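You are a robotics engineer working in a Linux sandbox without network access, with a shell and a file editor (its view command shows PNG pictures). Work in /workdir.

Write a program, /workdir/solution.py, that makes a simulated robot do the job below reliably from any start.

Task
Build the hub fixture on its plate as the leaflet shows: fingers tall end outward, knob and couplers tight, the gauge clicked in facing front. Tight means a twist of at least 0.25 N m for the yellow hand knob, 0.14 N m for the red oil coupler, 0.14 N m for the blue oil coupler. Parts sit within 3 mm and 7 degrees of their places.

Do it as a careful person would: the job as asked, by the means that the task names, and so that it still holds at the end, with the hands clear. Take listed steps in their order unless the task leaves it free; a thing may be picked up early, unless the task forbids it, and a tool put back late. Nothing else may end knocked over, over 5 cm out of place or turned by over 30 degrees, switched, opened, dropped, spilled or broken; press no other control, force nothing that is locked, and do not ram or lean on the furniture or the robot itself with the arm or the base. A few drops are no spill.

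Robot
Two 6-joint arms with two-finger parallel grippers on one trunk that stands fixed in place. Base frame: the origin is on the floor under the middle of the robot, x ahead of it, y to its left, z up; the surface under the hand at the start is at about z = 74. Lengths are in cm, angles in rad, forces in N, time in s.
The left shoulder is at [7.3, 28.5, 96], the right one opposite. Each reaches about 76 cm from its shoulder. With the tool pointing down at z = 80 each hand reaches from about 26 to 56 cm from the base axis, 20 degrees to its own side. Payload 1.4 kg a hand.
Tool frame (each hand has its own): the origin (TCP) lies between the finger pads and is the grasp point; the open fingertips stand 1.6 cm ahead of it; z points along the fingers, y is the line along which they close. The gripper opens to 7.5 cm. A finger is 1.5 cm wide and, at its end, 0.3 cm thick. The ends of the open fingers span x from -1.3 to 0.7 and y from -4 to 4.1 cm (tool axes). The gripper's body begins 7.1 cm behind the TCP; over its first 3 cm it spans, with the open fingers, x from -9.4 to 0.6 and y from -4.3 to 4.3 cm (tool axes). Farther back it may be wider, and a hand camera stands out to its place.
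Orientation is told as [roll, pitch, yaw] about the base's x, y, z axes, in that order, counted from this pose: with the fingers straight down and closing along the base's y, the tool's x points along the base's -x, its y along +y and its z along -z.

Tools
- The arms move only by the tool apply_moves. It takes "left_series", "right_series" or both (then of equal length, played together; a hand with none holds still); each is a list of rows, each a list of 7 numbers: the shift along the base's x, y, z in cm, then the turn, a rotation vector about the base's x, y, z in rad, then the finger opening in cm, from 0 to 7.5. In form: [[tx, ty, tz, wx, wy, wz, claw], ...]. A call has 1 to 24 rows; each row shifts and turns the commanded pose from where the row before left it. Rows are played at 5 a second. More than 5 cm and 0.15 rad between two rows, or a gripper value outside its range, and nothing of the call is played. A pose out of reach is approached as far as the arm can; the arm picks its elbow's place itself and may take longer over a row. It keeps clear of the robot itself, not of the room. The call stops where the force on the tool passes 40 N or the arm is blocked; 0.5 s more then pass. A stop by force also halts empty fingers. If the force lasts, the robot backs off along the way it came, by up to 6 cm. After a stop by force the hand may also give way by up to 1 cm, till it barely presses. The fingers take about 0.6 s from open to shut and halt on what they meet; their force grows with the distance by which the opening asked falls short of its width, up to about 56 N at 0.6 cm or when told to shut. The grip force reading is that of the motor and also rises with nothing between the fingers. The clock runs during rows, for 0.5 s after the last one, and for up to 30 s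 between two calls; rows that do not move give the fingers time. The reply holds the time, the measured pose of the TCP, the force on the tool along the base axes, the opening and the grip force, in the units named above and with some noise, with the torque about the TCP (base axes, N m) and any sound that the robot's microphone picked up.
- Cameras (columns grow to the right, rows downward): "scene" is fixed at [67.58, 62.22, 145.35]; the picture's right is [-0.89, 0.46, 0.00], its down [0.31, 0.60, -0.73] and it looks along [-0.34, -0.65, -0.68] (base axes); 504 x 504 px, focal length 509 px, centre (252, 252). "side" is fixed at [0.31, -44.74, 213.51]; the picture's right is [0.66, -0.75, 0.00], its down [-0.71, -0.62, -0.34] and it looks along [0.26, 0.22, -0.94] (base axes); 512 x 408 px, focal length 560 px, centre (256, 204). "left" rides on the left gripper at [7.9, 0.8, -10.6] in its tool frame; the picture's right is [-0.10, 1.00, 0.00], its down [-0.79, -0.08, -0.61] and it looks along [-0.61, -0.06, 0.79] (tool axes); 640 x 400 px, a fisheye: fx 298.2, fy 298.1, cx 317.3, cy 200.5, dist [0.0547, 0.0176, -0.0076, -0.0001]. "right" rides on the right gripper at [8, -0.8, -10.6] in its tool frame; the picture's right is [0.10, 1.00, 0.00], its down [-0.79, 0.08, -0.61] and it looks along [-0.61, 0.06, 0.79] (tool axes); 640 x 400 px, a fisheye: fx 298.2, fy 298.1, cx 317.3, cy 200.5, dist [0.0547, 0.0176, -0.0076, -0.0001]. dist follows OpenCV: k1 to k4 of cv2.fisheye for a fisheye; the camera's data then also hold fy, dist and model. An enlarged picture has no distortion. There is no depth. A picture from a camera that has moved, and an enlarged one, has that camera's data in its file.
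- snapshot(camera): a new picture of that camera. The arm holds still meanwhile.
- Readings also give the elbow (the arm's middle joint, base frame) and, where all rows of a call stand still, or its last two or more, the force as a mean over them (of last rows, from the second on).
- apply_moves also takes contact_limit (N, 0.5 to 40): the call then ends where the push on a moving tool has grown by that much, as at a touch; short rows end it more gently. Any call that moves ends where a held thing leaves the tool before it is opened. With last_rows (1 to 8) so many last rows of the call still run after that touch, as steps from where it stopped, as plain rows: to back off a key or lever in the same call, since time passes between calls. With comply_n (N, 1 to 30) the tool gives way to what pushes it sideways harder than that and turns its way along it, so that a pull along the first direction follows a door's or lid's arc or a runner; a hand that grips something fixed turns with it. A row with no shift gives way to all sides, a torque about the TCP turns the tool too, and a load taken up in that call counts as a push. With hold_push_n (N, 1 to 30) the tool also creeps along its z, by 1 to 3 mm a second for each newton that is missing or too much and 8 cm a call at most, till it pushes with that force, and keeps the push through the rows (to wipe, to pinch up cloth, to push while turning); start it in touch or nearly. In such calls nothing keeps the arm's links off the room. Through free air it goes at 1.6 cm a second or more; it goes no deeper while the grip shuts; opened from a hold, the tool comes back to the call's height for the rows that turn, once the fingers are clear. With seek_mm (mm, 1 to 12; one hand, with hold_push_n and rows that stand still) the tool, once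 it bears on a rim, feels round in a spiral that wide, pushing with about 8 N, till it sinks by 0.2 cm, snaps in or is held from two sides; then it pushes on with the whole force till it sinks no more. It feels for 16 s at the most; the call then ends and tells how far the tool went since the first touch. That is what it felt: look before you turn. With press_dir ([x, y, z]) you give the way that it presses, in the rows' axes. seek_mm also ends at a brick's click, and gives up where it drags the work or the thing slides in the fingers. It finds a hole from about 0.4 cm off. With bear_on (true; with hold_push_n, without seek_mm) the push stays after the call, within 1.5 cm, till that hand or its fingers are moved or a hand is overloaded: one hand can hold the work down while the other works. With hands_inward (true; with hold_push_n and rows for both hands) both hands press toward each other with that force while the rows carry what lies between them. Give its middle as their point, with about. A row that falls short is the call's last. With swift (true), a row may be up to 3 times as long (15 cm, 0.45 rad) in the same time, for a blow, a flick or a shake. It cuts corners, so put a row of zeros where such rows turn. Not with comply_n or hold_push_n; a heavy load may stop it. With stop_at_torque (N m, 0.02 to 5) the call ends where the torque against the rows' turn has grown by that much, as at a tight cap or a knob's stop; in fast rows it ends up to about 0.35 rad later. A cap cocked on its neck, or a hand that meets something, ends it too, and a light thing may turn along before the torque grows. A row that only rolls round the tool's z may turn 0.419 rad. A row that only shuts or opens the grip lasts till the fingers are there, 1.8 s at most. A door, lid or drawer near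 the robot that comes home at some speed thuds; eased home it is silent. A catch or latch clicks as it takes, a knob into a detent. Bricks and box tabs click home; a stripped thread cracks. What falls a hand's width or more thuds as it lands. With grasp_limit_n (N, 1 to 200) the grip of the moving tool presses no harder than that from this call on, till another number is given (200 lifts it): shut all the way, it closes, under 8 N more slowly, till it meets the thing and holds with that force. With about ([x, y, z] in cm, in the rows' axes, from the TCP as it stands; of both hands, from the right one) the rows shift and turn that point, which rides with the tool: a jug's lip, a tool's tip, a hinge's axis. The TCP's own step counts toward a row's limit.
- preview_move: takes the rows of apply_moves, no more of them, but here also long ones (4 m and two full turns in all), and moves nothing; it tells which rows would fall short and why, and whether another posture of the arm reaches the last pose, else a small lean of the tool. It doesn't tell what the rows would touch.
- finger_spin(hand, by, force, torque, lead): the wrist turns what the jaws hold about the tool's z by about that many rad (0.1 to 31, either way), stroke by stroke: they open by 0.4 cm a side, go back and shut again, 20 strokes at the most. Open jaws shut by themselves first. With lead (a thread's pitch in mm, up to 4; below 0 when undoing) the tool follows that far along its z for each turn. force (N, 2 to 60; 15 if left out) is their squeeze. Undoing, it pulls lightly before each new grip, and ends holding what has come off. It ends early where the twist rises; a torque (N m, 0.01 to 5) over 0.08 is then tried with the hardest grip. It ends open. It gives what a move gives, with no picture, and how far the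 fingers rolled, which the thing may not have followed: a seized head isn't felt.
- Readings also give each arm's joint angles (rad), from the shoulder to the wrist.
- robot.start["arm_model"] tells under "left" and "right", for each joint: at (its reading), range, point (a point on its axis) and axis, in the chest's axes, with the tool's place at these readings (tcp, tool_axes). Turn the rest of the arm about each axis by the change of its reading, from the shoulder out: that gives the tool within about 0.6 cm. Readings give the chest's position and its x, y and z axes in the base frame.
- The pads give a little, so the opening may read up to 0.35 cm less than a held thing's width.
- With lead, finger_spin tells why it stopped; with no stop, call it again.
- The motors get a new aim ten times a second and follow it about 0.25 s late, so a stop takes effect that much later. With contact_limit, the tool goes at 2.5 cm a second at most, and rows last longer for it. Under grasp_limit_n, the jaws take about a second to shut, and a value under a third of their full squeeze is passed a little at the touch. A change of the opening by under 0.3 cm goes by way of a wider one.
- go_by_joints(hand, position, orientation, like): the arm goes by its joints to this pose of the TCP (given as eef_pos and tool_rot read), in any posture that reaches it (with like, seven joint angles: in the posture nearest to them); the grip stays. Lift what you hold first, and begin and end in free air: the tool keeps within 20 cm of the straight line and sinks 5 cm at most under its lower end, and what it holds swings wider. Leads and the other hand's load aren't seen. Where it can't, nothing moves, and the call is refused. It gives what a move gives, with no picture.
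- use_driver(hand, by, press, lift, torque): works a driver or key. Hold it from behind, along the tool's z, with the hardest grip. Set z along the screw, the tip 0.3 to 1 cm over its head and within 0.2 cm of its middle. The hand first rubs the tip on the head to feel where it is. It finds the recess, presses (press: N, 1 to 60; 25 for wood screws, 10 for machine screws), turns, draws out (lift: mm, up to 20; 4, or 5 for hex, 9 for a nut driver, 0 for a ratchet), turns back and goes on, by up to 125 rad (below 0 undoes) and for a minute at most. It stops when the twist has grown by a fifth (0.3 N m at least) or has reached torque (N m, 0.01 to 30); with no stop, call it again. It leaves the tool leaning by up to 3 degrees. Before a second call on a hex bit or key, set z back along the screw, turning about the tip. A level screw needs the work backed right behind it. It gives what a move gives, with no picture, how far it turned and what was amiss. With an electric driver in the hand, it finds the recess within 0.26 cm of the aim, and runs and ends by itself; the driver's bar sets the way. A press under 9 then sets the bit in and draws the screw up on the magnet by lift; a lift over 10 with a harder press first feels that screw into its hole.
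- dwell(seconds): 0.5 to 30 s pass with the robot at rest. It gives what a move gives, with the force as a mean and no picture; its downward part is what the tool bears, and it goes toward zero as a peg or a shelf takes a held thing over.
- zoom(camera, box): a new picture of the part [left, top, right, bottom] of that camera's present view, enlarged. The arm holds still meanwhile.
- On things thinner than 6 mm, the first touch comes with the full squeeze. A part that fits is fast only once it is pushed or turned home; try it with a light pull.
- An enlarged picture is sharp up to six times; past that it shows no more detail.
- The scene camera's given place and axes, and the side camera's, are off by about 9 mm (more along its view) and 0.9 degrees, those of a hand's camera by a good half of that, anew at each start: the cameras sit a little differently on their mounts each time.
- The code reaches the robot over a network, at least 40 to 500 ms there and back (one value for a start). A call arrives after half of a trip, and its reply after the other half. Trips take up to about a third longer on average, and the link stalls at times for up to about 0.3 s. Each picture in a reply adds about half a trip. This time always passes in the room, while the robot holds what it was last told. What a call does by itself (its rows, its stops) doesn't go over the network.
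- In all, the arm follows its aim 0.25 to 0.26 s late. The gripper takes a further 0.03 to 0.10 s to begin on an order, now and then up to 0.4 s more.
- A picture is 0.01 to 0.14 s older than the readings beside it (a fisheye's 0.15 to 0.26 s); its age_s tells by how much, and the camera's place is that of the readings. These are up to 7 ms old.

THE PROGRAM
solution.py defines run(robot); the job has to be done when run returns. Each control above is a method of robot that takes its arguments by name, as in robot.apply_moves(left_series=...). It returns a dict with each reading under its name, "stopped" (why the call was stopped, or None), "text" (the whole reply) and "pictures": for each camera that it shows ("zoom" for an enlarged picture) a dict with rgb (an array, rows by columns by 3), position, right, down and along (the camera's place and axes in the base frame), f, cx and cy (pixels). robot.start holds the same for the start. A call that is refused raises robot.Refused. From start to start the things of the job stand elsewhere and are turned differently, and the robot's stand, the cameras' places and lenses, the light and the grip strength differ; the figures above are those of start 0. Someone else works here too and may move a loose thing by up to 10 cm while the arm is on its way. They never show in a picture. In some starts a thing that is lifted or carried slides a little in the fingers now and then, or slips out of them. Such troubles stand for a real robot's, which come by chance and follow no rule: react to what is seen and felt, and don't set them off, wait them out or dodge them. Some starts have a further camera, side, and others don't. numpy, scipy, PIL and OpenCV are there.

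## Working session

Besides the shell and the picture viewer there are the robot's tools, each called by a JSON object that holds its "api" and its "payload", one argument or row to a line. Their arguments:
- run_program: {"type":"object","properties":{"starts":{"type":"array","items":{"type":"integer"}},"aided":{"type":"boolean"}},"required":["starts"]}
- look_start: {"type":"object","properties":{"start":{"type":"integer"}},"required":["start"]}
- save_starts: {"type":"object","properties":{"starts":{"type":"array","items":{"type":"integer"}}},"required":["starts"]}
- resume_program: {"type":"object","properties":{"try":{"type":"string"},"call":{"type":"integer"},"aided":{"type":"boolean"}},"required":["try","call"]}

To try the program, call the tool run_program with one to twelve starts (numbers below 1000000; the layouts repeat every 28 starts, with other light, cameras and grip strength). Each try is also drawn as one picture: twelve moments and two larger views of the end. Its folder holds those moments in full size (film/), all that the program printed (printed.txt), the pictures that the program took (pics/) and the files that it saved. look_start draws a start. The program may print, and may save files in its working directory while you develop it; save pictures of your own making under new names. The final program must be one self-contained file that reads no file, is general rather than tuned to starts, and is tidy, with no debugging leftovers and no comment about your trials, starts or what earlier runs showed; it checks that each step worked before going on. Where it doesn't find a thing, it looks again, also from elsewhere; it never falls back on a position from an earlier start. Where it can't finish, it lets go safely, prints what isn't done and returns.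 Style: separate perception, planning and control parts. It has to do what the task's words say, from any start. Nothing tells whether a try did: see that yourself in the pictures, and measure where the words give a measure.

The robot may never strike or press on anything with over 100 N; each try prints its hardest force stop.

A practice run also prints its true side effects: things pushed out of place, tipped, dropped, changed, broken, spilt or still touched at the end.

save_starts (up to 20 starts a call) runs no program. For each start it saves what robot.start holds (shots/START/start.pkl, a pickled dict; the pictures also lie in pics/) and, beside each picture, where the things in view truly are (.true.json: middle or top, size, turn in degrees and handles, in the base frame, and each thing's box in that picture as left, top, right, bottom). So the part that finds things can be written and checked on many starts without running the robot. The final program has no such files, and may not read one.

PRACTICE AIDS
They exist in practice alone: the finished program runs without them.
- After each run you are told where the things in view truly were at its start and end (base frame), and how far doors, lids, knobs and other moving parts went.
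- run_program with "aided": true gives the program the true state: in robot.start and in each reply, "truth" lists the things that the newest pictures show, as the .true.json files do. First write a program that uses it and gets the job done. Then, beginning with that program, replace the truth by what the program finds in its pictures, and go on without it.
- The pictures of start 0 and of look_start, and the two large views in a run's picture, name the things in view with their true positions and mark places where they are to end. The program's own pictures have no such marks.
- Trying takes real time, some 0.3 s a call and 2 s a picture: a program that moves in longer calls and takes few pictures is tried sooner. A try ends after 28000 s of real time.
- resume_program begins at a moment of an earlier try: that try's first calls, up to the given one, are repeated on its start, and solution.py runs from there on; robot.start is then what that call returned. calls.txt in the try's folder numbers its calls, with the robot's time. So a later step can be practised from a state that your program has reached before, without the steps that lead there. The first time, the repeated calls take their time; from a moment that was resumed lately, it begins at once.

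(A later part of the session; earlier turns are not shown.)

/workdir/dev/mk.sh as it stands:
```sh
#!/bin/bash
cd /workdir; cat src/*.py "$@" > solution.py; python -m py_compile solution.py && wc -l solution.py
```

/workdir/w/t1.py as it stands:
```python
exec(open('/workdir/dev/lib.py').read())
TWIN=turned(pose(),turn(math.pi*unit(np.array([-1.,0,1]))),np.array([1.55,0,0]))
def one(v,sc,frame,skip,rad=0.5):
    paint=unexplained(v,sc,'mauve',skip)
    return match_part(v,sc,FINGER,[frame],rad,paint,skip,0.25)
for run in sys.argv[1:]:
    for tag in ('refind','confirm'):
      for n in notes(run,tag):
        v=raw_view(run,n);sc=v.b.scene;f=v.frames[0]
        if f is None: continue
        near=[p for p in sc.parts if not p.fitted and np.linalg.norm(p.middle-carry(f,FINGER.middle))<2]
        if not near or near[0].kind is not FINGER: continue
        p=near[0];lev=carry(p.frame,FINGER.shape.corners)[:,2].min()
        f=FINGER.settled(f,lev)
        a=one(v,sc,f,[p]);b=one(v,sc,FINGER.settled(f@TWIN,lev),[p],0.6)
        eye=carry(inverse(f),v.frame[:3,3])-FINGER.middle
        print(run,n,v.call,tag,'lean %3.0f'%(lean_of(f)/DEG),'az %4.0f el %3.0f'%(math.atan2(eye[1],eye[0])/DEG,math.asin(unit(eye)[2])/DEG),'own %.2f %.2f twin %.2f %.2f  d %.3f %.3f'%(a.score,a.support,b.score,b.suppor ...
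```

```bash
cd /workdir; cat src/h_grasps.py src/c_linkage.py
```

```text
# =============================================================================
# Planning: how to hold a part on its way
# =============================================================================

PAD = np.array([(0.5, 0, 1.8), (0.1, 0, 1.8), (-1.3, 0, 0.84), (-3.05, 0, -1.13), (0.55, 0, -1.13)])
TILTS = np.array([-38, -34, -28, -20, -10, 0, 8, 16, 24, 29, 32, 35, 38, 42, 46, 50, 55, 61]) * DEG
HOVER = 5.5
SHORT_END = (0, 0.72, 2.5)
EARLY = 0.4

Grip = collections.namedtuple("Grip", "tool across cost")
Hold = collections.namedtuple("Hold", "arm grip site frame opening cost")
Move = collections.namedtuple("Move", "cost take leave")
NO_MOVE = Move(np.inf, None, None)


def by_cost(entry):
    return entry.cost


def pad_on(point, yaw, tilt):
    """The tool pose at which the lower end of the pads has the height of the point and lies around it."""
    frame = tool_pose((0, 0, 0), 0, tilt)
    x, _, z = carry(frame, PAD).T
    level = z.min() + 0.6
    crossings = [x[a] + (x[b] - x[a]) * (level - z[a]) / (z[b] - z[a])
                 for a, b in zip(range(5), (1, 2, 3, 4, 0)) if (z[a] < level) != (z[b] < level)]
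    return upright(*point, yaw) @ shifted(frame, (-np.mean(crossings), 0, -z.min()))


def stands(frame):
    return frame[2, 2] > 0.9


def standing_grips(kind):
    """The ways to take a part that stands, as tool poses in the part's own frame."""
    step = {ROUND: FULL, FULL: 90 * DEG, math.pi: 15 * DEG}.get(kind.period, kind.period)
    for index, yaw in enumerate(np.arange(0, kind.period or 1, step)):
        across = index % 2 if kind.period == FULL else 0
        for (x, z, cost), tilt in itertools.product([SHORT_END] if kind is FINGER and across else kind.purchases, TILTS):
            yield Grip(pad_on((x, 0, z), yaw, tilt), across, cost)


def fallen_grips(kind, frame):
    """The ways to take a part that lies or leans in this pose, each judged by how much of its sides the pads cover."""
    ground = carry(frame, kind.shape.corners)[:, 2].min()
    for across, sign in itertools.product((0, 1) if kind.period == FULL else (0,), (1, -1)):
        way, face = sign * frame[:3, :3] @ CLOSINGS[across], carry(frame, kind.face(across))
        yaw, middle = math.atan2(-way[0], way[1]), face.mean(axis=0)
        depth = max(-1.0, ground + 0.17 - middle[2])
        for shift, tilt in itertools.product(np.arange(-5, 6) * 0.35, TILTS) if abs(way[2]) < 0.75 else ():
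            tool = upright(*middle, yaw) @ pose(rotation=about_x(math.asin(way[2]))) @ pad_on((shift, 0, depth), 0, tilt)
            spots = carry(inverse(tool), face)
            inside = (np.cross(np.roll(PAD, 1, axis=0) - PAD, spots[:, None] - PAD)[..., 1] > 0).all(axis=1)
            covered = min(1.0, inside.sum() / min(len(face), 140))
            if covered > 0.33:
                yield Grip(inverse(frame) @ tool, across, 1.5 * (1 - covered))


def grips(kind, frame):
    return standing_grips(kind) if stands(frame) else fallen_grips(kind, frame)


def posture_cost(linkage, tool, least=0.04):
    """How ill a pose suits the arm; infinite if a joint comes nearer to its end than the least margin."""
    joints = linkage.joints(tool)
    margin = linkage.margin(joints)
    if margin < least:
        return np.inf
    stretch = 3 * max(0, 1.0 - joints[2]) + 10 * max(0, linkage.straightest - joints[2])
    return 4 * max(0, 0.25 - margin) + stretch + 0.15 * abs(joints[5]) + 0.3 * abs(joints[4] - 1.57)


class Site:
    """A place where a part is taken or left, with the poses that will do there and what each costs.

    A finger may be taken a little askew. Light parts may be let go early, to slide the last bit into their seats.
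    A bold hand may seem to brush its neighbours, and may tip a slim part sideways as it takes it.
    """

    def __init__(self, scene, kind, frame, part=None, seat=False, bold=False):
        self.scene, self.kind, self.frame, self.part, self.seat = scene, kind, frame, part, seat
        self.leeway = (0.15 if seat else 0.3) if bold else 0.03
        self.rise, self.care = (max(4, RIMS[kind][0] + 2.5), 1.0) if seat else (max(HOVER, scene.spitted(frame)), 0.3)
        self.skip = [part] + [other for other in scene.loose(kind)
                              if not part and np.linalg.norm((other.frame - frame)[:3, 3]) < 2]
        self.screwed = seat and kind in TIGHT
        spins = np.arange(0, FULL, 15 * DEG if self.screwed else kind.period or 15 * DEG) if abs(frame[2, 2]) > 0.9 else [0]
        self.variants = [(frame @ upright(0, 0, 0, spin), 0.0) for spin in spins]
        if kind.flips and not stands(frame):
            self.variants.append((frame @ pose(2 * kind.middle, about_y(math.pi)), 0.0))
        if seat and not self.screwed and kind not in (BODY, GAUGE):
            self.variants += [(shifted(variant, EARLY * UP), 0.7) for variant, _ in self.variants]
        if kind is FINGER and seat:
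            self.variants += [(frame @ pose(max(EARLY, 0.045 * abs(roll)) * UP, about_x(roll * DEG)), 0.6 + 0.25 * abs(roll))
                              for roll in (-3, 3, -6, 6, -9, 9, -12, 12, -15, 15)]
        elif kind is FINGER and part and stands(frame):
            self.variants = [(frame @ pose(0.01 * abs(roll) * UP, about_z(yaw * DEG) @ about_x(roll * DEG)),
                              0.07 * abs(yaw) + 0.2 * abs(roll))
                             for yaw, roll in itertools.product((0, -10, 10, -20, 20), (0, -6, 6))]
        if bold and part and stands(frame) and kind.widths[0] < 2:
            self.variants += [(variant @ turned(pose(0.01 * abs(roll) * UP), about_x(roll * DEG), 0.75 * kind.height * UP),
                               cost + 0.1 * abs(roll)) for variant, cost in self.variants if cost < 1
                              for roll in (-12, 12, -22, 22)]

    def way(self, tool):
        """The hand's way off the site for each cm of height: out from under the stand as far as the pads' plane allows."""
        out = np.array([np.clip(STAND_EDGE + self.kind.radius + 4 - self.frame[0, 3], 0, 6) / self.rise, 0, 0])
        return UP + (out - (out @ tool[:3, 1]) * tool[:3, 1]) * (1, 1, 0)

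    def hold(self, arm, grip, limit=np.inf):
        """The best way for this arm to stand here with this grip, if there is one that costs less than the limit."""
        ranked, best, width = [], None, self.kind.widths[grip.across]
        points, wanted = hand_skin(round(width + 0.5))
        for frame, cost in self.variants:
            tool = frame @ grip.tool
            tilt = math.acos(min(1.0, -tool[2, 2]))
            cost += grip.cost + self.care * (0.8 * tilt + 3 * max(0, tilt - 0.6))
            cost += self.part.distrust(grip, tool) if self.part and cost < limit else 0
            if (tilt < (0.8 if self.screwed else 1.16) and cost < limit
                    and (points @ tool[2, :3] - wanted).min() + tool[2, 3] > TABLE_Z - 0.1):
                ranked.append((cost + posture_cost(arm.linkage, tool), frame, tool))
        for cost, frame, tool in sorted(ranked, key=lambda entry: entry[0]):
            if cost >= limit:
                break
            cost += 0.3 * posture_cost(arm.linkage, shifted(tool, self.rise * self.way(tool)), 0.0)
            cost += self.turning_cost(arm.linkage, tool, width) if self.screwed else 0
            for spare in (1.8, 1.1, 0.6) if self.part else (0.7,):
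                opening = min(OPEN, width + spare)
                room = self.room(arm.linkage, tool, opening) if cost < limit else -1
                if room > -self.leeway and not self.part:
                    room = posture_room(self.scene, arm.linkage, arm.linkage.joints(tool), width, skip=self.skip,
                                        enough=room)
                total = cost + 4 * (0.25 - room) + bool(self.part) * 0.7 * (1.8 - spare)
                if room > -self.leeway and total < limit:
                    best, limit = Hold(arm, grip, self, frame, opening, total), total
                if room >= 0.25:
                    break
        return best

    def turning_cost(self, linkage, tool, width):
        """How ill it suits the arm to swing to and fro about the part's axis."""
        cost = 0
        for angle in (-30 * DEG, 30 * DEG):
            swung = turned(tool, about_z(angle), self.frame[:3, 3])
            cost += 0.4 * posture_cost(linkage, swung)
            if cost < np.inf and posture_room(self.scene, linkage, linkage.joints(swung), width + 1.7,
                                              skip=self.skip, enough=0.1) < 0:
                return np.inf
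        return cost

    def holds(self, arms):
        """The good holds here, the best first."""
        holds, limit = [], np.inf
        for grip, arm in itertools.product(sorted(grips(self.kind, self.frame), key=by_cost), arms):
            hold = self.hold(arm, grip, limit)
            if hold:
                holds.append(hold)
                limit = min(limit, hold.cost + (3.5 if stands(self.frame) else 6))
        return sorted(holds, key=by_cost)

    def room(self, linkage, tool, opening):
        """The room that the hand has on its way down to this pose."""
        room, way = 0.25, self.way(tool)
        for height in (0, 1.2, 2.5, 4, 5.5, 8, 10, 12):
            if height <= self.rise and room > -self.leeway:
                room = posture_room(self.scene, linkage, linkage.joints(shifted(tool, height * way)), opening,
                                    skip=self.skip, enough=room)
        return room


def best_pair(holds, site, limit=np.inf):
    """The cheapest move that joins one of the holds with the same grip at another site."""
    best = NO_MOVE
    for hold in holds:
        other = site.hold(hold.arm, hold.grip, limit - hold.cost)
        if other:
            limit = hold.cost + other.cost
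            best = Move(limit, hold, other) if hold.site.part else Move(limit, other, hold)
    return best


def free_spots(scene, part):
    """Places on the table, well away from everything, where the part could stand for a while."""
    grid = np.stack(np.meshgrid(np.arange(-20, 12, 2.0), np.arange(-56, 46, 2.0)), axis=-1).reshape(-1, 2)
    spots = carry(scene.plate, np.c_[grid, np.full(len(grid), -PLATE_THICKNESS)])
    room = np.full(len(spots), 9.0)
    for thing in scene.things([part]):
        room = np.minimum(room, np.linalg.norm(np.maximum(0, np.maximum(thing.low - spots, spots - thing.high))[:, :2],
                                               axis=1))
    room -= part.kind.radius
    usable = (room > 1.3) & scene.on_table(spots, part.kind.radius + 2.5)
    return spots[usable], room[usable]


def handy_spots(scene, part, arms, near, count):
    """A few free spots, apart from each other and new to the part, that suit these arms and are not far from a point."""
    spots, room = free_spots(scene, part)
    unease = 0.6 * np.maximum(0, 4.5 - room) + 0.02 * np.linalg.norm(spots - near, axis=1)
    for landing in part.landings:
        unease += 0.8 * (np.linalg.norm((spots - landing)[:, :2], axis=1) < 7)
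    for arm in arms:
        unease += 0.1 * np.abs(np.linalg.norm((spots - arm.linkage.shoulder)[:, :2], axis=1) - 40)
    for _ in range(min(count, len(spots))):
        spot = spots[unease.argmin()]
        unease[np.linalg.norm(spots - spot, axis=1) < 5] += 2
        yield spot


def plan_relay(takes, leaves, limit):
    """A move to a spot on the table from which a standing part can go on well; its cost is that of both moves."""
    best, part = NO_MOVE, takes[0].site.part
    scene, kind = takes[0].site.scene, part.kind
    for first, second in itertools.product(*({hold.arm.side: hold.arm for hold in holds}.values()
                                             for holds in (takes, leaves))):
        fetch, bring = ([hold for hold in holds if hold.arm is arm][:5]
                        for holds, arm in ((takes, first), (leaves, second)))
        for spot in handy_spots(scene, part, (first, second), leaves[0].frame[:3, 3], 3):
            for yaw in np.arange(0, kind.period if kind.period > 1 else 0.1, 30 * DEG):
                frame = upright(*spot, yaw) @ kind.tipped(0, 0)
                down, up = (Site(scene, kind, frame, part=taken) for taken in (None, part))
                down.variants, up.variants = [[entry for entry in down.variants if not entry[1]]] * 2
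                move = best_pair(fetch, down, limit - bring[0].cost)
                cost = move.cost + best_pair(bring, up, limit - move.cost).cost if move.take else np.inf
                if cost < limit:
                    best, limit = move._replace(cost=cost), cost
    return best


def landings(scene, part, arm, across):
    """Sites on the table where a part, tipped about the pads' line, may be let go to settle, the most upright first.

    One that is to lie is turned so that the arm can tip it far the next time.
    """
    kind, sites = part.kind, []
    for spot in handy_spots(scene, part, [arm], part.middle, 2):
        heading = math.atan2(*(spot - arm.linkage.shoulder)[1::-1])
        for _, degrees, back, forth in (basin for basin in kind.basins if basin[0] == across):
            yaws = heading + (np.array([90, 270]) - 90 * across if degrees else np.arange(0, 360, 30)) * DEG
            for share in (0, -0.3, 0.3, -0.6, 0.6):
                off = share * (forth if share > 0 else -back)
                if back + 3 <= off <= forth - 3:
                    tipped = kind.tipped(across, degrees + off)
                    site = Site(scene, kind, pose(spot) @ tipped)
                    site.variants = [(upright(*spot, yaw) @ tipped, 2 * abs(share) + abs(degrees) / 20) for yaw in yaws]
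                    site.skip.append(part)
                    sites.append(site)
    return sorted(sites, key=lambda site: site.variants[0][1])


def plan_righting(takes, limit):
    """A move that leaves a fallen part on the table upright, or else handier than it is."""
    best, source = NO_MOVE, takes[0].site
    for (_, across), arm in {(hold.arm.side, hold.grip.across): hold.arm for hold in takes}.items():
        holds = [hold for hold in takes if hold.arm is arm and hold.grip.across == across]
        for site in landings(source.scene, source.part, arm, across):
            move = best_pair(holds, site, limit)
            best, limit = (move, move.cost) if move.take else (best, limit)
    return best


def plan_move(arms, parts, target, bold):
    """The best move of one of the parts to the target, or to the table first if that serves better."""
    sources = [Site(target.scene, part.kind, part.frame, part=part, bold=bold) for part in parts]
    leaves, best = target.holds(arms), NO_MOVE
    for source in sources:
        best = min(best, best_pair(leaves, source, best.cost) if stands(source.frame) else NO_MOVE, key=by_cost)
    for source in sorted(sources, key=lambda source: not stands(source.frame)) if leaves else ():
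        if best.cost < leaves[0].cost + (1.5 if best.take and best.leave.site.seat else 2.5):
            break
        takes = source.holds(arms)
        if takes and stands(source.frame):
            best = min(best, plan_relay(takes, leaves, best.cost - 0.8), key=by_cost)
        elif takes and not best.take:
            best = plan_righting(takes, np.inf)
            best = min(best, best_pair(takes, target, best.cost + leaves[0].cost - 1), key=by_cost)
    return best


def plan_rescue(arms, scene, part):
    """A move to a handier spot for a part that the grown fixture would hem in, or else no move."""
    def best_holds(scene, bold):
        return Site(scene, part.kind, part.frame, part=part, bold=bold).holds(arms)

    if (not stands(part.frame) or np.linalg.norm((part.frame - scene.plate)[:2, 3]) > 17
            or best_holds(scene.grown(part.kind), False)):
        return NO_MOVE
    takes = best_holds(scene, False) or best_holds(scene, True)
    leaves = Site(scene, part.kind, scene.open_seats(part.kind)[-1], seat=True).holds(arms)
    return plan_relay(takes, leaves, np.inf) if takes and leaves else NO_MOVE


# =============================================================================
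# The arm's linkage, and what its readings leave out
# =============================================================================

TOOL_DOWN = np.diag([-1.0, 1.0, -1.0])
UPPER_ARM, FOREARM, FOREARM_BEND = 26.4, math.hypot(24.5, 6), math.atan2(6, 24.5)
WRIST_LINK, WRIST_TO_TCP = 7.42, np.array([4.4, 0.0, 16.61])
JOINT_LOW = np.array([-2.0, -1.53, FOREARM_BEND + 0.25, -1.535, 0.04, -2.059])
JOINT_HIGH = np.array([2.2, 2.05, 2.9, 1.535, 3.10, 2.059])
JOINT_STIFFNESS = np.array([80.0, 80.0, 80.0, 10.0, 10.0, 10.0])
JOINT_MIDDLE = np.array([0.03, 0.55, 1.63, 0.96, 1.57, 0.05])

OFFSETS, GAINS, PLAY, FOOT, MOUNT = slice(0, 6), slice(6, 12), slice(12, 14), slice(14, 20), slice(20, 26)
ERROR_SPREAD = np.r_[0.015, 0.01, 0.015, 0.06, 0.04, 0.05, [0.008] * 6, 0.003, 0.003,
                     0.2, 0.2, 0.2, 0.005, 0.008, 0.001, 0.5, 0.5, 0.7, [0.008] * 3]
UNEXPLAINED = np.array([0.05] * 3 + [0.002] * 3)


class Linkage:
    """Maps joint readings to the pose that the robot tells, and to the pose that the tool truly has.

    However crooked the wrist is, the readings are trimmed so that the TCP is about right in the middle of its range.
    The more they are trimmed, the less straight the elbow may be for them to be trusted.
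    """

    def __init__(self, side, told_mount):
        self.mirror = 1.0 if side == "right" else -1.0
        self.shoulder = np.array([6.0, -30.0 * self.mirror, 96.0])
        self.told_mount = told_mount
        self.mount_information, self.mount_seen = np.zeros((6, 6)), np.zeros(6)
        self.adopt(np.zeros(len(ERROR_SPREAD)))

    def adopt(self, errors):
        self.errors = errors
        self.mount = self.told_mount @ twist(errors[MOUNT])
        self.trim = (self.told_pose(JOINT_MIDDLE) - self.told_pose(JOINT_MIDDLE + errors[OFFSETS]))[:3, 3]
        self.foot = turned(pose(self.trim + errors[FOOT][:3]), turn(errors[FOOT][3:]), self.told_pose(JOINT_MIDDLE)[:3, 3])
        self.unfoot = inverse(self.foot)
        self.straightest = FOREARM_BEND + 0.42 * math.sqrt(np.linalg.norm(self.trim) if self.trim.any() else 2.4)

    def told_pose(self, joints):
        upper, fore, link = joints[1], joints[1] + joints[2] - FOREARM_BEND, joints[1:4].sum()
        out = 2 + UPPER_ARM * math.sin(upper) + FOREARM * math.sin(fore) + WRIST_LINK * math.sin(link)
        up = UPPER_ARM * math.cos(upper) + FOREARM * math.cos(fore) + WRIST_LINK * math.cos(link)
        heading = about_z(self.mirror * joints[0])
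        rotation = (heading @ about_y(link - math.pi) @ about_x(self.mirror * (math.pi / 2 - joints[4]))
                    @ about_z(-self.mirror * joints[5]) @ TOOL_DOWN)
        return pose(self.shoulder + heading @ (out, 0, up) + rotation @ WRIST_TO_TCP, rotation)

    def told_joints(self, tool):
        """The joints for a told pose; an arm that is too short comes out stretched."""
        x, y, z = tool[:3, 3] - tool[:3, :3] @ WRIST_TO_TCP - self.shoulder
        heading = math.atan2(y, x)
        wrist = about_z(-heading) @ tool[:3, :3] @ TOOL_DOWN
        pitch, roll = math.atan2(wrist[0, 2], wrist[2, 2]), math.asin(min(1, max(-1, -wrist[1, 2])))
        out, up = math.hypot(x, y) - 2 + WRIST_LINK * math.sin(pitch), z + WRIST_LINK * math.cos(pitch)
        fold = (out * out + up * up - UPPER_ARM ** 2 - FOREARM ** 2) / (2 * UPPER_ARM * FOREARM)
        fold = math.acos(min(1, max(-1, fold)))
        upper = math.atan2(out, up) - math.atan2(FOREARM * math.sin(fold), UPPER_ARM + FOREARM * math.cos(fold))
        elbow = fold + FOREARM_BEND
        return np.array([self.mirror * heading, upper, elbow, pitch + math.pi - upper - elbow,
                         math.pi / 2 - self.mirror * roll, -self.mirror * math.atan2(wrist[1, 0], wrist[1, 1])])

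    def limbs(self, joints):
        """Middles of balls of about 5 cm radius that hold the forearm and the wrist."""
        upper, fore, link = (np.array([math.sin(angle), 0, math.cos(angle)])
                             for angle in (joints[1], joints[1] + joints[2] - FOREARM_BEND, joints[1:4].sum()))
        balls = [UPPER_ARM * upper + share / 3 * FOREARM * fore for share in range(4)]
        balls += [balls[3] + WRIST_LINK * link + back * np.array([-link[2], 0, link[0]]) for back in (0, 5)]
        return self.shoulder + (np.array(balls) + (2, 0, 0)) @ about_z(self.mirror * joints[0]).T

    def give(self, joints, point, force):
        """How far the joint commands must lead for a point of the tool to exert a force (N)."""
        here = carry(self.told_pose(joints), point)
        levers = np.array([carry(self.told_pose(joints + step), point) - here for step in 1e-4 * np.eye(6)]) / 1e-2
        return levers @ force / JOINT_STIFFNESS

    def _slack(self, joints):
        """How far each joint truly stands from its reading; the wrist's play follows the hand's weight."""
        pitch, roll = joints[1:4].sum() - math.pi, joints[4] - math.pi / 2
        loads = np.array([math.sin(pitch), math.sin(roll) * math.cos(pitch)])
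        slack = self.errors[OFFSETS] + self.errors[GAINS] * (joints - JOINT_MIDDLE)
        slack[3:5] += self.errors[PLAY] * np.tanh(loads / 0.05)
        return slack

    def tool(self, joints):
        return self.foot @ self.told_pose(joints + self._slack(joints))

    def camera(self, joints):
        return self.tool(joints) @ self.mount

    def joints(self, tool):
        """The readings at which the tool truly has this pose."""
        true = self.told_joints(self.unfoot @ tool)
        return true - self._slack(true - self._slack(true - self.errors[OFFSETS]))

    def margin(self, joints):
        """How far the nearest joint is from its end. The trim brings the wrist's pitch nearer to it than it reads."""
        upper = about_z(self.mirror * joints[0]) @ (math.sin(joints[1]), 0, math.cos(joints[1]))
        pitch = joints[3] + self.trim @ upper / (FOREARM * max(0.25, math.sin(joints[2] - FOREARM_BEND)))
        return min((joints - JOINT_LOW).min(), (JOINT_HIGH - joints).min(), JOINT_HIGH[3] - pitch)


class Sighting:
    """The plate's pose in a hand camera's frame, with the joint readings at that moment."""

    def __init__(self, linkage, joints, local, information):
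        self.linkage, self.joints, self.local = linkage, joints, local
        doubt = np.linalg.inv(information + 1e-3 * np.eye(6)) + np.diag(UNEXPLAINED ** 2)
        self.weight = np.linalg.cholesky(np.linalg.inv(doubt)).T

    def miss(self, plate):
        return self.weight @ twist_of(inverse(self.linkage.camera(self.joints) @ self.local) @ plate)


def calibrate(linkages, sightings, plate, rounds=3):
    """Adjust the linkages' errors and the plate's place until all sightings agree; gives the plate."""
    size, nudge = len(ERROR_SPREAD), 1e-5
    for _ in range(rounds):
        normal, pull = 1e-3 * np.eye(len(linkages) * size + 3), np.zeros(len(linkages) * size + 3)
        for index, linkage in enumerate(linkages):
            own, errors = np.arange(index * size, (index + 1) * size), linkage.errors
            normal[own, own] += ERROR_SPREAD ** -2
            pull[own] -= errors / ERROR_SPREAD ** 2
            normal[np.ix_(own[MOUNT], own[MOUNT])] += linkage.mount_information
            pull[own[MOUNT]] += linkage.mount_information @ (linkage.mount_seen - errors[MOUNT])
            seen = [sighting for sighting in sightings if sighting.linkage is linkage]
            if not seen:
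                continue
            misses = np.array([sighting.miss(plate) for sighting in seen])
            columns = []
            for step in nudge * np.eye(size + 3):
                linkage.adopt(errors + step[:size])
                moved = plate @ upright(step[-3], step[-2], 0, step[-1])
                columns.append((np.array([sighting.miss(moved) for sighting in seen]) - misses).ravel() / nudge)
            linkage.adopt(errors)
            squares = (misses ** 2).sum(axis=1)
            weights = np.repeat(1 / (1 + squares / max(12, 2 * np.median(squares))), 6)
            slopes, used = np.array(columns), np.r_[own, -3, -2, -1]
            normal[np.ix_(used, used)] += (slopes * weights) @ slopes.T
            pull[used] -= (slopes * weights) @ misses.ravel()
        step = np.linalg.solve(normal, pull)
        for index, linkage in enumerate(linkages):
            linkage.adopt(linkage.errors + step[index * size:(index + 1) * size])
        plate = plate @ upright(step[-3], step[-2], 0, step[-1])
    return plate
```

```bash
cd /workdir/w; timeout 40 python t1.py 047_start114 | head -5; cd ..; cp -r src w/src_ctx14; dev/mk.sh dev/hooks.py dev/drop.py; du -sh runs; df -h . | tail -1
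```

```text
047_start114 57 162 refind lean   0 az -173 el  53 own 0.88 0.78 twin 0.82 0.74  d 0.061 0.032 
047_start114 63 179 refind lean   0 az -174 el  56 own 0.87 0.76 twin 0.75 0.61  d 0.117 0.145 
047_start114 71 203 refind lean   0 az -173 el  61 own 0.86 0.73 twin 0.82 0.71  d 0.046 0.026 
047_start114 77 222 refind lean   0 az -175 el  56 own 0.89 0.80 twin 0.63 0.51  d 0.265 0.292 
047_start114 85 249 refind lean   0 az -168 el  73 own 0.93 0.87 twin 0.86 0.72  d 0.076 0.154 
2826 solution.py
8.7G	runs
/dev/vda        252G   11G   71G  13% /Traceback (most recent call last):
  File "/workdir/w/t1.py", line 17, in <module>
    print(run,n,v.call,tag,'lean %3.0f'%(lean_of(f)/DEG),'az %4.0f el %3.0f'%(math.atan2(eye[1],eye[0])/DEG,math.asin(unit(eye)[2])/DEG),'own %.2f %.2f twin %.2f %.2f  d %.3f %.3f'%(a.score,a.support,b.score,b.support,a.score-b.score,a.support-b.support),'<<<' if a.score-b.score<0.03 else '',flush=True)
    ~~~~~^^^^^^^^^^^^^^^^^^^^^^^^^^^^^^^^^^^^^^^^^^^^^^^^^^^^^^^^^^^^^^^^^^^^^^^^^^^^^^^^^^^^^^^^^^^^^^^^^^^^^^^^^^^^^^^^^^^^^^^^^^^^^^^^^^^^^^^^^^^^^^^^^^^^^^^^^^^^^^^^^^^^^^^^^^^^^^^^^^^^^^^^^^^^^^^^^^^^^^^^^^^^^^^^^^^^^^^^^^^^^^^^^^^^^^^^^^^^^^^^^^^^^^^^^^^^^^^^^^^^^^^^^^^^^^^^^^^^^^^^^^^^^^^^^^^^^^^
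BrokenPipeError: [Errno 32] Broken pipe
Exception ignored on flushing sys.stdout:
BrokenPipeError: [Errno 32] Broken pipe
```

{"api": "run_program", "payload": {
  "starts": [155,145,146,149,153,156,159,161,162,164,165,141],
  "aided": true
}}

```text
start 155: the program ran to its end; ended at 2977 s after 1276 calls; force stops 0; side effects: none; picture: runs/054_start155/film.png
truly, at the start (base frame, cm): steel dowel middle [44.4, -1.8, 75.4], turned 42.0 degrees; brass stop pin middle [35.0, -28.7, 75.8], turned 134.0 degrees; steel dowel middle [45.2, -42.8, 75.4], turned -15.0 degrees; brass stop pin middle [54.9, -36.5, 75.8], turned 1.0 degrees; grey fixture body middle [57.9, 11.7, 75.6], turned 135.0 degrees; rest finger middle [61.4, -41.9, 75.7], turned 35.0 degrees; rest finger middle [49.6, -35.4, 75.7], turned 1.0 degrees; rest finger middle [48.5, -49.4, 75.7], turned 10.0 degrees; rest finger middle [50.4, -41.9, 75.7], turned -28.0 degrees; rest finger middle [61.0, -37.3, 75.7], turned 34.0 degrees; rest finger middle [56.9, -45.7, 75.7], turned -7.0 degrees; rest finger middle [59.7, -50.8, 75.7], turned 11.0 degrees; rest finger middle [65.4, -53.6, 75.7], turned 17.0 degrees; red spring middle [34.8, -4.5, 75.1], turned -89.0 degrees; slotted collet middle [31.5, 3.7, 75.7], turned 126.0 degrees; black spreader cone middle [36.8, 15.6, 75.2], turned -22.0 degrees
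truly, at the end (base frame, cm): steel dowel middle [50.4, -10.9, 76.0], turned 29.0 degrees; brass stop pin middle [47.4, -18.1, 78.5], turned -38.0 degrees; steel dowel middle [54.6, -21.1, 76.0], turned 13.0 degrees; brass stop pin middle [57.6, -13.9, 78.5], turned -30.0 degrees; grey fixture body middle [52.5, -16.0, 77.6], turned 91.0 degrees; rest finger middle [49.3, -19.2, 78.3], turned -136.0 degrees; rest finger middle [55.7, -12.8, 78.3], turned 46.0 degrees; rest finger middle [52.5, -11.4, 78.3], turned 91.0 degrees; rest finger middle [57.1, -15.9, 78.3], turned 0.0 degrees; rest finger middle [52.6, -20.6, 78.3], turned -89.0 degrees; rest finger middle [55.8, -19.2, 78.3], turned -44.0 degrees; rest finger middle [49.2, -12.8, 78.3], turned 135.0 degrees; rest finger middle [48.0, -16.0, 78.3], turned -180.0 degrees; red spring middle [52.5, -16.0, 79.5], turned -109.0 degrees; slotted collet middle [52.5, -16.0, 80.1], turned 94.0 degrees; black spreader cone middle [52.5, -16.0, 81.9], turned -154.0 degrees
finger: the finger does not sit in its place
finger: DROP
finger: DROP
pin: DROP
pin: no way is found to bring a pin to its place
pin: the pin is not where it was
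pin: the fingers do not get round the pin
pin: the fingers do not get round the pin
pin: the fingers do not get round the pin
pin: the fingers do not get round the pin
pin: the fingers do not get round the pin
pin: the fingers do not get round the pin
spring: DROP
collet: DROP
cone: DROP
cone: the cone is not between the pads
cone: the cone is not in the hand as it should be
cone: no way is found to bring a cone to its place
knob: DROP
knob: no way is found to bring a knob to its place
knob tightened to 1.00 N m
the knob holds, but the pictures do not show it fully home
red coupler: DROP
red coupler: no way is found to bring a red coupler to its place
red coupler tightened to 1.00 N m
the red coupler holds, but the pictures do not show it fully home
blue coupler: DROP
blue coupler tightened to 1.00 N m
the blue coupler holds, but the pictures do not show it fully home
the fixture is built

start 145: the program ran to its end; ended at 3100 s after 1438 calls; force stops 2, the hardest at 40 N; side effects: none; picture: runs/054_start145/film.png
truly, at the start (base frame, cm): steel dowel middle [35.7, 39.6, 75.4], turned -167.0 degrees; brass stop pin middle [33.7, 21.6, 75.8], turned 156.0 degrees; steel dowel middle [31.8, 5.3, 75.4], turned -164.0 degrees; brass stop pin middle [66.7, -5.2, 75.8], turned -32.0 degrees; grey fixture body middle [61.3, 28.0, 75.6], turned -91.0 degrees; rest finger middle [48.5, -14.0, 75.7], turned 7.0 degrees; rest finger middle [50.4, -23.8, 75.7], turned -33.0 degrees; rest finger middle [48.8, -29.2, 75.7], turned 6.0 degrees; rest finger middle [44.1, -20.4, 75.7], turned 27.0 degrees; rest finger middle [53.3, -18.9, 75.7], turned 23.0 degrees; rest finger middle [44.1, -25.3, 75.7], turned 31.0 degrees; rest finger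 middle [56.2, -26.4, 75.7], turned 1.0 degrees; rest finger middle [59.5, -23.0, 75.7], turned -25.0 degrees; red spring middle [42.0, -4.2, 75.1], turned 63.0 degrees; slotted collet middle [48.1, 19.6, 75.7], turned 174.0 degrees; black spreader cone middle [41.0, 20.9, 75.2], turned -6.0 degrees
truly, at the end (base frame, cm): brass stop pin middle [57.5, 6.1, 78.5], turned 111.0 degrees; brass stop pin middle [47.4, 1.9, 78.5], turned -48.0 degrees; grey fixture body middle [52.5, 4.0, 77.6], turned -90.0 degrees; rest finger middle [47.9, 4.0, 78.3], turned 180.0 degrees; rest finger middle [49.3, 0.8, 78.3], turned -135.0 degrees; rest finger middle [52.5, 8.5, 78.3], turned 90.0 degrees; rest finger middle [57.0, 4.0, 78.3], turned 1.0 degrees; rest finger middle [52.5, -0.6, 78.3], turned -89.0 degrees; rest finger middle [55.8, 0.8, 78.3], turned -45.0 degrees; rest finger middle [55.8, 7.3, 78.3], turned 45.0 degrees; rest finger middle [49.3, 7.2, 78.3], turned 135.0 degrees; red spring middle [20.5, -5.1, 5.7], turned 92.0 degrees; slotted collet middle [52.5, 4.0, 80.1], turned 64.0 degrees; black spreader cone middle [52.5, 4.0, 81.9], turned -22.0 degrees; yellow hand knob middle [52.5, 4.0, 84.9], turned -74.0 degrees; red oil coupler middle [46.7, -10.5, 80.3], turned 125.0 degrees
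finger: DROP
finger: the finger does not sit in its place
finger: DROP
finger: the finger is not in the hand as it should be
finger: the fingers do not get round the finger
finger: the fingers do not get round the finger
pin: DROP
spring: DROP
spring: no spring is to be found
spring: no spring is to be found
spring: no spring is to be found
giving up on the spring
collet: DROP
knob tightened to 1.00 N m
the knob holds, but the pictures do not show it fully home
red coupler: DROP
red coupler: stopped in row 2 (left hand): the arm was blocked; the commanded pose is now the measured one
red coupler: stopped in row 6 (left hand): the force on the tool passed its limit at 40 N (the readings are from after the stop); the commanded pose is now the measured one
stopped in row 6 (left hand): the arm was blocked; the commanded pose is now the measured one
stopped in row 4 (left hand): the force on the tool passed its limit at 40 N (the readings are from after the stop); the commanded pose is now the measured one
red coupler tightened to 1.00 N m
the red coupler holds, but the pictures do not show it fully home
blue coupler: DROP
blue coupler: no way is found to bring a blue coupler to its place
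blue coupler: no way is found to bring a blue coupler to its place
blue coupler: no way is found to bring a blue coupler to its place
giving up on the blue coupler
not done: 1 x spring, 1 x blue coupler

start 146: the program ran to its end; ended at 2921 s after 983 calls; force stops 0; side effects: none; picture: runs/054_start146/film.png
truly, at the start (base frame, cm): steel dowel middle [47.1, -13.0, 75.4], turned 23.0 degrees; brass stop pin middle [19.2, -20.5, 75.8], turned 76.0 degrees; steel dowel middle [16.8, 0.0, 75.4], turned -94.0 degrees; brass stop pin middle [29.2, -55.9, 75.8], turned 142.0 degrees; grey fixture body middle [42.2, 7.0, 75.6], turned -7.0 degrees; rest finger middle [29.5, -30.9, 75.7], turned 27.0 degrees; rest finger middle [35.5, -38.3, 75.7], turned -28.0 degrees; rest finger middle [26.9, -42.8, 75.7], turned -12.0 degrees; rest finger middle [26.5, -48.4, 75.7], turned -2.0 degrees; rest finger middle [37.0, -33.4, 75.7], turned 7.0 degrees; rest finger middle [48.8, -33.3, 75.7], turned -23.0 degrees; rest finger middle [29.8, -37.8, 75.7], turned -15.0 degrees; rest finger middle [44.2, -51.8, 75.7], turned 35.0 degrees; red spring middle [47.4, -23.4, 75.1], turned 95.0 degrees; slotted collet middle [24.2, 23.6, 75.7], turned 11.0 degrees; black spreader cone middle [23.6, 14.7, 75.2], turned -4.0 degrees
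truly, at the end (base frame, cm): steel dowel middle [39.6, -16.1, 76.0], turned 28.0 degrees; brass stop pin middle [32.4, -13.1, 78.5], turned 151.0 degrees; steel dowel middle [35.4, -5.9, 76.0], turned -6.0 degrees; brass stop pin middle [42.6, -8.9, 78.5], turned -51.0 degrees; grey fixture body middle [37.5, -11.0, 77.6], turned -90.0 degrees; rest finger middle [34.3, -7.8, 78.3], turned 136.0 degrees; rest finger middle [34.3, -14.2, 78.3], turned -135.0 degrees; rest finger middle [32.9, -11.0, 78.3], turned -180.0 degrees; rest finger middle [37.5, -6.4, 78.3], turned 90.0 degrees; rest finger middle [40.7, -14.1, 78.3], turned -45.0 degrees; rest finger middle [40.7, -7.7, 78.3], turned 45.0 degrees; rest finger middle [42.0, -10.9, 78.3], turned 0.0 degrees; rest finger middle [37.5, -15.6, 78.3], turned -91.0 degrees; slotted collet middle [37.5, -11.0, 80.1], turned -36.0 degrees; black spreader cone middle [37.5, -11.0, 81.9], turned -35.0 degrees; yellow hand knob middle [37.5, -11.0, 84.9], turned 32.0 degrees
dowel: DROP
dowel: the fingers do not get round the dowel
dowel: the fingers do not get round the dowel
dowel: the fingers do not get round the dowel
dowel: the fingers do not get round the dowel
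dowel: the fingers do not get round the dowel
dowel: the fingers do not get round the dowel
dowel: the fingers do not get round the dowel
finger: DROP
finger: DROP
finger: the fingers do not get round the finger
spring: DROP
cone: DROP
knob: DROP
knob tightened to 1.00 N m
the knob holds, but the pictures do not show it fully home
red coupler tightened to 1.00 N m
the red coupler holds, but the pictures do not show it fully home
blue coupler tightened to 1.00 N m
the blue coupler holds, but the pictures do not show it fully home
gauge: DROP
the fixture is built

start 149: the program ran to its end; ended at 3901 s after 1592 calls; force stops 29, the hardest at 51 N; side effects: fix dowel0 on the floor; picture: runs/054_start149/film.png
truly, at the start (base frame, cm): steel dowel middle [47.7, -6.3, 75.4], turned -54.0 degrees; brass stop pin middle [37.0, -22.0, 75.8], turned 107.0 degrees; steel dowel middle [48.4, -23.6, 75.4], turned 32.0 degrees; brass stop pin middle [59.3, -45.5, 75.8], turned 142.0 degrees; grey fixture body middle [62.5, 8.1, 75.6], turned -72.0 degrees; rest finger middle [54.7, -29.2, 75.7], turned 13.0 degrees; rest finger middle [64.3, -29.5, 75.7], turned -35.0 degrees; rest finger middle [55.5, -33.2, 75.7], turned 13.0 degrees; rest finger middle [54.9, -48.7, 75.7], turned 3.0 degrees; rest finger middle [55.3, -37.8, 75.7], turned 9.0 degrees; rest finger middle [65.3, -33.1, 75.7], turned 5.0 degrees; rest finger middle [49.1, -34.1, 75.7], turned -31.0 degrees; rest finger middle [67.3, -50.8, 75.7], turned -12.0 degrees; red spring middle [41.7, -24.4, 75.1], turned 69.0 degrees; slotted collet middle [60.2, 35.3, 75.7], turned -137.0 degrees; black spreader cone middle [43.2, 11.4, 75.2], turned -162.0 degrees
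truly, at the end (base frame, cm): steel dowel middle [23.6, -3.8, 0.6], turned -79.0 degrees; brass stop pin middle [39.3, 8.5, 74.7], turned 153.0 degrees; brass stop pin middle [62.5, -8.8, 78.5], turned -157.0 degrees; grey fixture body middle [57.4, -11.0, 77.6], turned -89.0 degrees; rest finger middle [54.7, -29.2, 75.7], turned 13.0 degrees; rest finger middle [64.3, -29.5, 75.7], turned -35.0 degrees; rest finger middle [62.0, -10.9, 78.3], turned 1.0 degrees; rest finger middle [60.6, -7.7, 78.3], turned 46.0 degrees; rest finger middle [55.4, -38.0, 75.7], turned 11.0 degrees; rest finger middle [61.9, -13.3, 78.1], turned -61.0 degrees; rest finger middle [55.5, -36.6, 75.6], turned 13.0 degrees; rest finger middle [67.3, -50.8, 75.7], turned -12.0 degrees; slotted collet middle [57.5, -11.0, 80.1], turned 143.0 degrees; black spreader cone middle [57.5, -11.0, 81.9], turned -135.0 degrees; yellow hand knob middle [57.5, -11.0, 84.9], turned 151.0 degrees; red oil coupler middle [51.7, -25.5, 80.3], turned -164.0 degrees
s now the measured one
stopped in row 7 (right hand): the arm was blocked (hand on something outside); the commanded pose is now the measured one
stopped in row 6 (right hand): the force on the tool passed its limit at 40 N (the readings are from after the stop); the commanded pose is now the measured one
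stopped in row 5 (right hand): the force on the tool passed its limit at 40 N (the readings are from after the stop); the commanded pose is now the measured one
stopped in row 5 (right hand): the force on the tool passed its limit at 40 N (the readings are from after the stop); the commanded pose is now the measured one
stopped in row 7 (right hand): the force on the tool passed its limit at 46 N (the readings are from after the stop); the commanded pose is now the measured one
stopped in row 4 (right hand): the arm was blocked (hand on something outside); the commanded pose is now the measured one
stopped in row 5 (right hand): the force on the tool passed its limit at 40 N (the readings are from after the stop); the commanded pose is now the measured one
dowel: no way is found to bring a dowel to its place
dowel: no way is found to bring a dowel to its place
dowel: no way is found to bring a dowel to its place
giving up on the dowel
body: DROP
finger: stopped in row 8 (right hand): the held thing left the tool; the commanded pose is now the measured one
finger: the fingers do not get round the finger
finger: DROP
finger: no way is found to bring a finger to its place
finger: no way is found to bring a finger to its place
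finger: no way is found to bring a finger to its place
giving up on the finger
pin: DROP
pin: stopped in row 8 (left hand): the held thing left the tool; the commanded pose is now the measured one
pin: stopped in row 5 (left hand): the held thing left the tool; the commanded pose is now the measured one
pin: no way is found to bring a pin to its place
pin: no way is found to bring a pin to its place
pin: no way is found to bring a pin to its place
giving up on the pin
spring: DROP
collet: DROP
collet: the collet is not between the pads
collet: the collet is not where it was
cone: DROP
knob: DROP
knob tightened to 1.00 N m
the knob holds, but the pictures do not show it fully home
red coupler: DROP
red coupler tightened to 1.00 N m
the red coupler holds, but the pictures do not show it fully home
blue coupler tightened to 1.00 N m
the blue coupler holds, but the pictures do not show it fully home
not done: 1 x dowel, 6 x finger, 1 x pin

start 153: the program ran to its end; ended at 2870 s after 1179 calls; force stops 33, the hardest at 56 N; side effects: none; picture: runs/054_start153/film.png
truly, at the start (base frame, cm): steel dowel middle [37.4, 10.6, 75.4], turned 142.0 degrees; brass stop pin middle [46.6, 19.5, 75.8], turned 119.0 degrees; steel dowel middle [45.2, 6.3, 75.4], turned -165.0 degrees; brass stop pin middle [68.5, 2.0, 75.8], turned -152.0 degrees; grey fixture body middle [57.7, 28.4, 75.6], turned 87.0 degrees; rest finger middle [48.8, -17.3, 75.7], turned 1.0 degrees; rest finger middle [64.8, -10.6, 75.7], turned -2.0 degrees; rest finger middle [53.0, -10.7, 75.7], turned -11.0 degrees; rest finger middle [49.4, -22.2, 75.7], turned -9.0 degrees; rest finger middle [54.5, -16.0, 75.7], turned 15.0 degrees; rest finger middle [55.8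, -22.2, 75.7], turned 17.0 degrees; rest finger middle [60.9, -20.3, 75.7], turned -11.0 degrees; rest finger middle [61.9, -33.5, 75.7], turned 44.0 degrees; red spring middle [39.0, 31.2, 75.1], turned 80.0 degrees; slotted collet middle [37.3, 18.8, 75.7], turned -178.0 degrees; black spreader cone middle [48.5, 41.0, 75.2], turned -143.0 degrees
truly, at the end (base frame, cm): steel dowel middle [41.9, 10.4, 76.9], turned 136.0 degrees; brass stop pin middle [52.4, 6.9, 78.5], turned 74.0 degrees; steel dowel middle [45.2, 6.3, 75.4], turned -165.0 degrees; brass stop pin middle [62.6, 11.1, 78.5], turned -168.0 degrees; grey fixture body middle [57.5, 9.0, 77.6], turned 90.0 degrees; rest finger middle [60.7, 12.2, 78.3], turned 46.0 degrees; rest finger middle [52.8, 9.1, 78.3], turned 180.0 degrees; rest finger middle [60.8, 5.7, 78.3], turned -45.0 degrees; rest finger middle [62.1, 9.0, 78.3], turned 0.0 degrees; rest finger middle [57.6, 13.5, 78.3], turned 90.0 degrees; rest finger middle [57.5, 4.5, 78.3], turned -90.0 degrees; rest finger middle [54.3, 12.3, 78.3], turned 135.0 degrees; rest finger middle [54.3, 5.8, 78.3], turned -135.0 degrees; red spring middle [59.6, 42.0, 74.9], turned 167.0 degrees; slotted collet middle [57.5, 9.0, 80.1], turned -178.0 degrees; black spreader cone middle [57.5, 9.0, 81.9], turned 161.0 degrees
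N (the readings are from after the stop); the commanded pose is now the measured one
dowel: stopped in row 7 (left hand): the force on the tool passed its limit at 52 N (the readings are from after the stop); the commanded pose is now the measured one
dowel: stopped in row 7 (left hand): the force on the tool passed its limit at 49 N (the readings are from after the stop); the commanded pose is now the measured one
dowel: stopped in row 7 (left hand): the force on the tool passed its limit at 52 N (the readings are from after the stop); the commanded pose is now the measured one
dowel: stopped in row 7 (left hand): the force on the tool passed its limit at 50 N (the readings are from after the stop); the commanded pose is now the measured one
dowel: stopped in row 8 (left hand): the force on the tool passed its limit at 50 N (the readings are from after the stop); the commanded pose is now the measured one
dowel: stopped in row 8 (left hand): the force on the tool passed its limit at 49 N (the readings are from after the stop); the commanded pose is now the measured one
dowel: stopped in row 8 (left hand): the force on the tool passed its limit at 49 N (the readings are from after the stop); the commanded pose is now the measured one
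dowel: stopped in row 9 (left hand): the force on the tool passed its limit at 50 N (the readings are from after the stop); the commanded pose is now the measured one
dowel: stopped in row 9 (left hand): the force on the tool passed its limit at 49 N (the readings are from after the stop); the commanded pose is now the measured one
giving up on the dowel
finger: DROP
finger: DROP
finger: stopped in row 9 (left hand): the held thing left the tool; the commanded pose is now the measured one
finger: the fingers do not get round the finger
finger: the fingers do not get round the finger
finger: stopped in row 1 (right hand): the held thing left the tool; the commanded pose is now the measured one
spring: DROP
spring: no way is found to bring a spring to its place
spring: no way is found to bring a spring to its place
spring: no way is found to bring a spring to its place
giving up on the spring
cone: DROP
knob: DROP
knob tightened to 1.00 N m
the knob holds, but the pictures do not show it fully home
red coupler tightened to 1.00 N m
the red coupler holds, but the pictures do not show it fully home
blue coupler tightened to 1.00 N m
the blue coupler holds, but the pictures do not show it fully home
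not done: 2 x dowel, 1 x spring

start 156: the program ran to its end; ended at 3503 s after 1756 calls; force stops 0; side effects: fix collet on the floor; picture: runs/054_start156/film.png
truly, at the start (base frame, cm): steel dowel middle [33.8, -34.1, 75.4], turned 151.0 degrees; brass stop pin middle [36.8, -15.3, 74.7], turned -90.0 degrees; steel dowel middle [64.1, -29.1, 75.4], turned -138.0 degrees; brass stop pin middle [25.4, -13.2, 75.8], turned -62.0 degrees; grey fixture body middle [56.5, 4.7, 75.6], turned 127.0 degrees; rest finger middle [40.4, -39.2, 75.7], turned -23.0 degrees; rest finger middle [41.4, -43.0, 75.7], turned 23.0 degrees; rest finger middle [40.5, -49.1, 75.7], turned -17.0 degrees; rest finger middle [44.6, -57.6, 75.7], turned 14.0 degrees; rest finger middle [53.9, -41.4, 75.7], turned 20.0 degrees; rest finger middle [56.8, -47.5, 75.7], turned 24.0 degrees; rest finger middle [62.9, -41.7, 75.7], turned -14.0 degrees; rest finger middle [61.8, -48.3, 75.7], turned 7.0 degrees; red spring middle [38.1, -25.6, 75.1], turned 56.0 degrees; slotted collet middle [31.7, -6.6, 75.7], turned -76.0 degrees; black spreader cone middle [31.9, 0.7, 75.2], turned 60.0 degrees
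truly, at the end (base frame, cm): brass stop pin middle [42.4, -23.0, 78.5], turned 124.0 degrees; brass stop pin middle [52.6, -18.9, 78.5], turned 81.0 degrees; grey fixture body middle [47.5, -21.0, 77.6], turned 90.0 degrees; rest finger middle [43.0, -20.9, 78.3], turned 179.0 degrees; rest finger middle [47.5, -16.3, 78.3], turned 90.0 degrees; rest finger middle [52.1, -21.0, 78.3], turned 0.0 degrees; rest finger middle [50.8, -17.8, 78.3], turned 45.0 degrees; rest finger middle [50.7, -24.2, 78.3], turned -45.0 degrees; rest finger middle [47.5, -25.5, 78.3], turned -91.0 degrees; rest finger middle [44.3, -24.1, 78.3], turned -135.0 degrees; rest finger middle [44.2, -17.7, 78.3], turned 136.0 degrees; red spring middle [47.5, -21.0, 79.5], turned 71.0 degrees; slotted collet middle [28.0, 0.5, 2.3], turned -6.0 degrees; black spreader cone middle [47.5, -21.0, 81.8], turned 31.0 degrees; yellow hand knob middle [47.5, -21.0, 84.9], turned -73.0 degrees; red oil coupler middle [41.7, -35.5, 80.3], turned -165.0 degrees
finger: DROP
finger: stopped in row 5 (right hand): the held thing left the tool; the commanded pose is now the measured one
finger: DROP
pin: DROP
pin: no way is found to bring a pin to its place
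pin: stopped in row 5 (left hand): the held thing left the tool; the commanded pose is now the measured one
pin: no way is found to bring a pin to its place
spring: the fingers do not get round the spring
collet: DROP
collet: no collet is to be found
collet: no collet is to be found
collet: no collet is to be found
giving up on the collet
knob: DROP
knob tightened to 1.00 N m
the knob holds, but the pictures do not show it fully home
red coupler tightened to 1.00 N m
the red coupler holds, but the pictures do not show it fully home
blue coupler tightened to 1.00 N m
gauge: DROP
not done: 1 x collet

start 159: the program ran to its end; ended at 1819 s after 867 calls; force stops 0; side effects: none; picture: runs/054_start159/film.png
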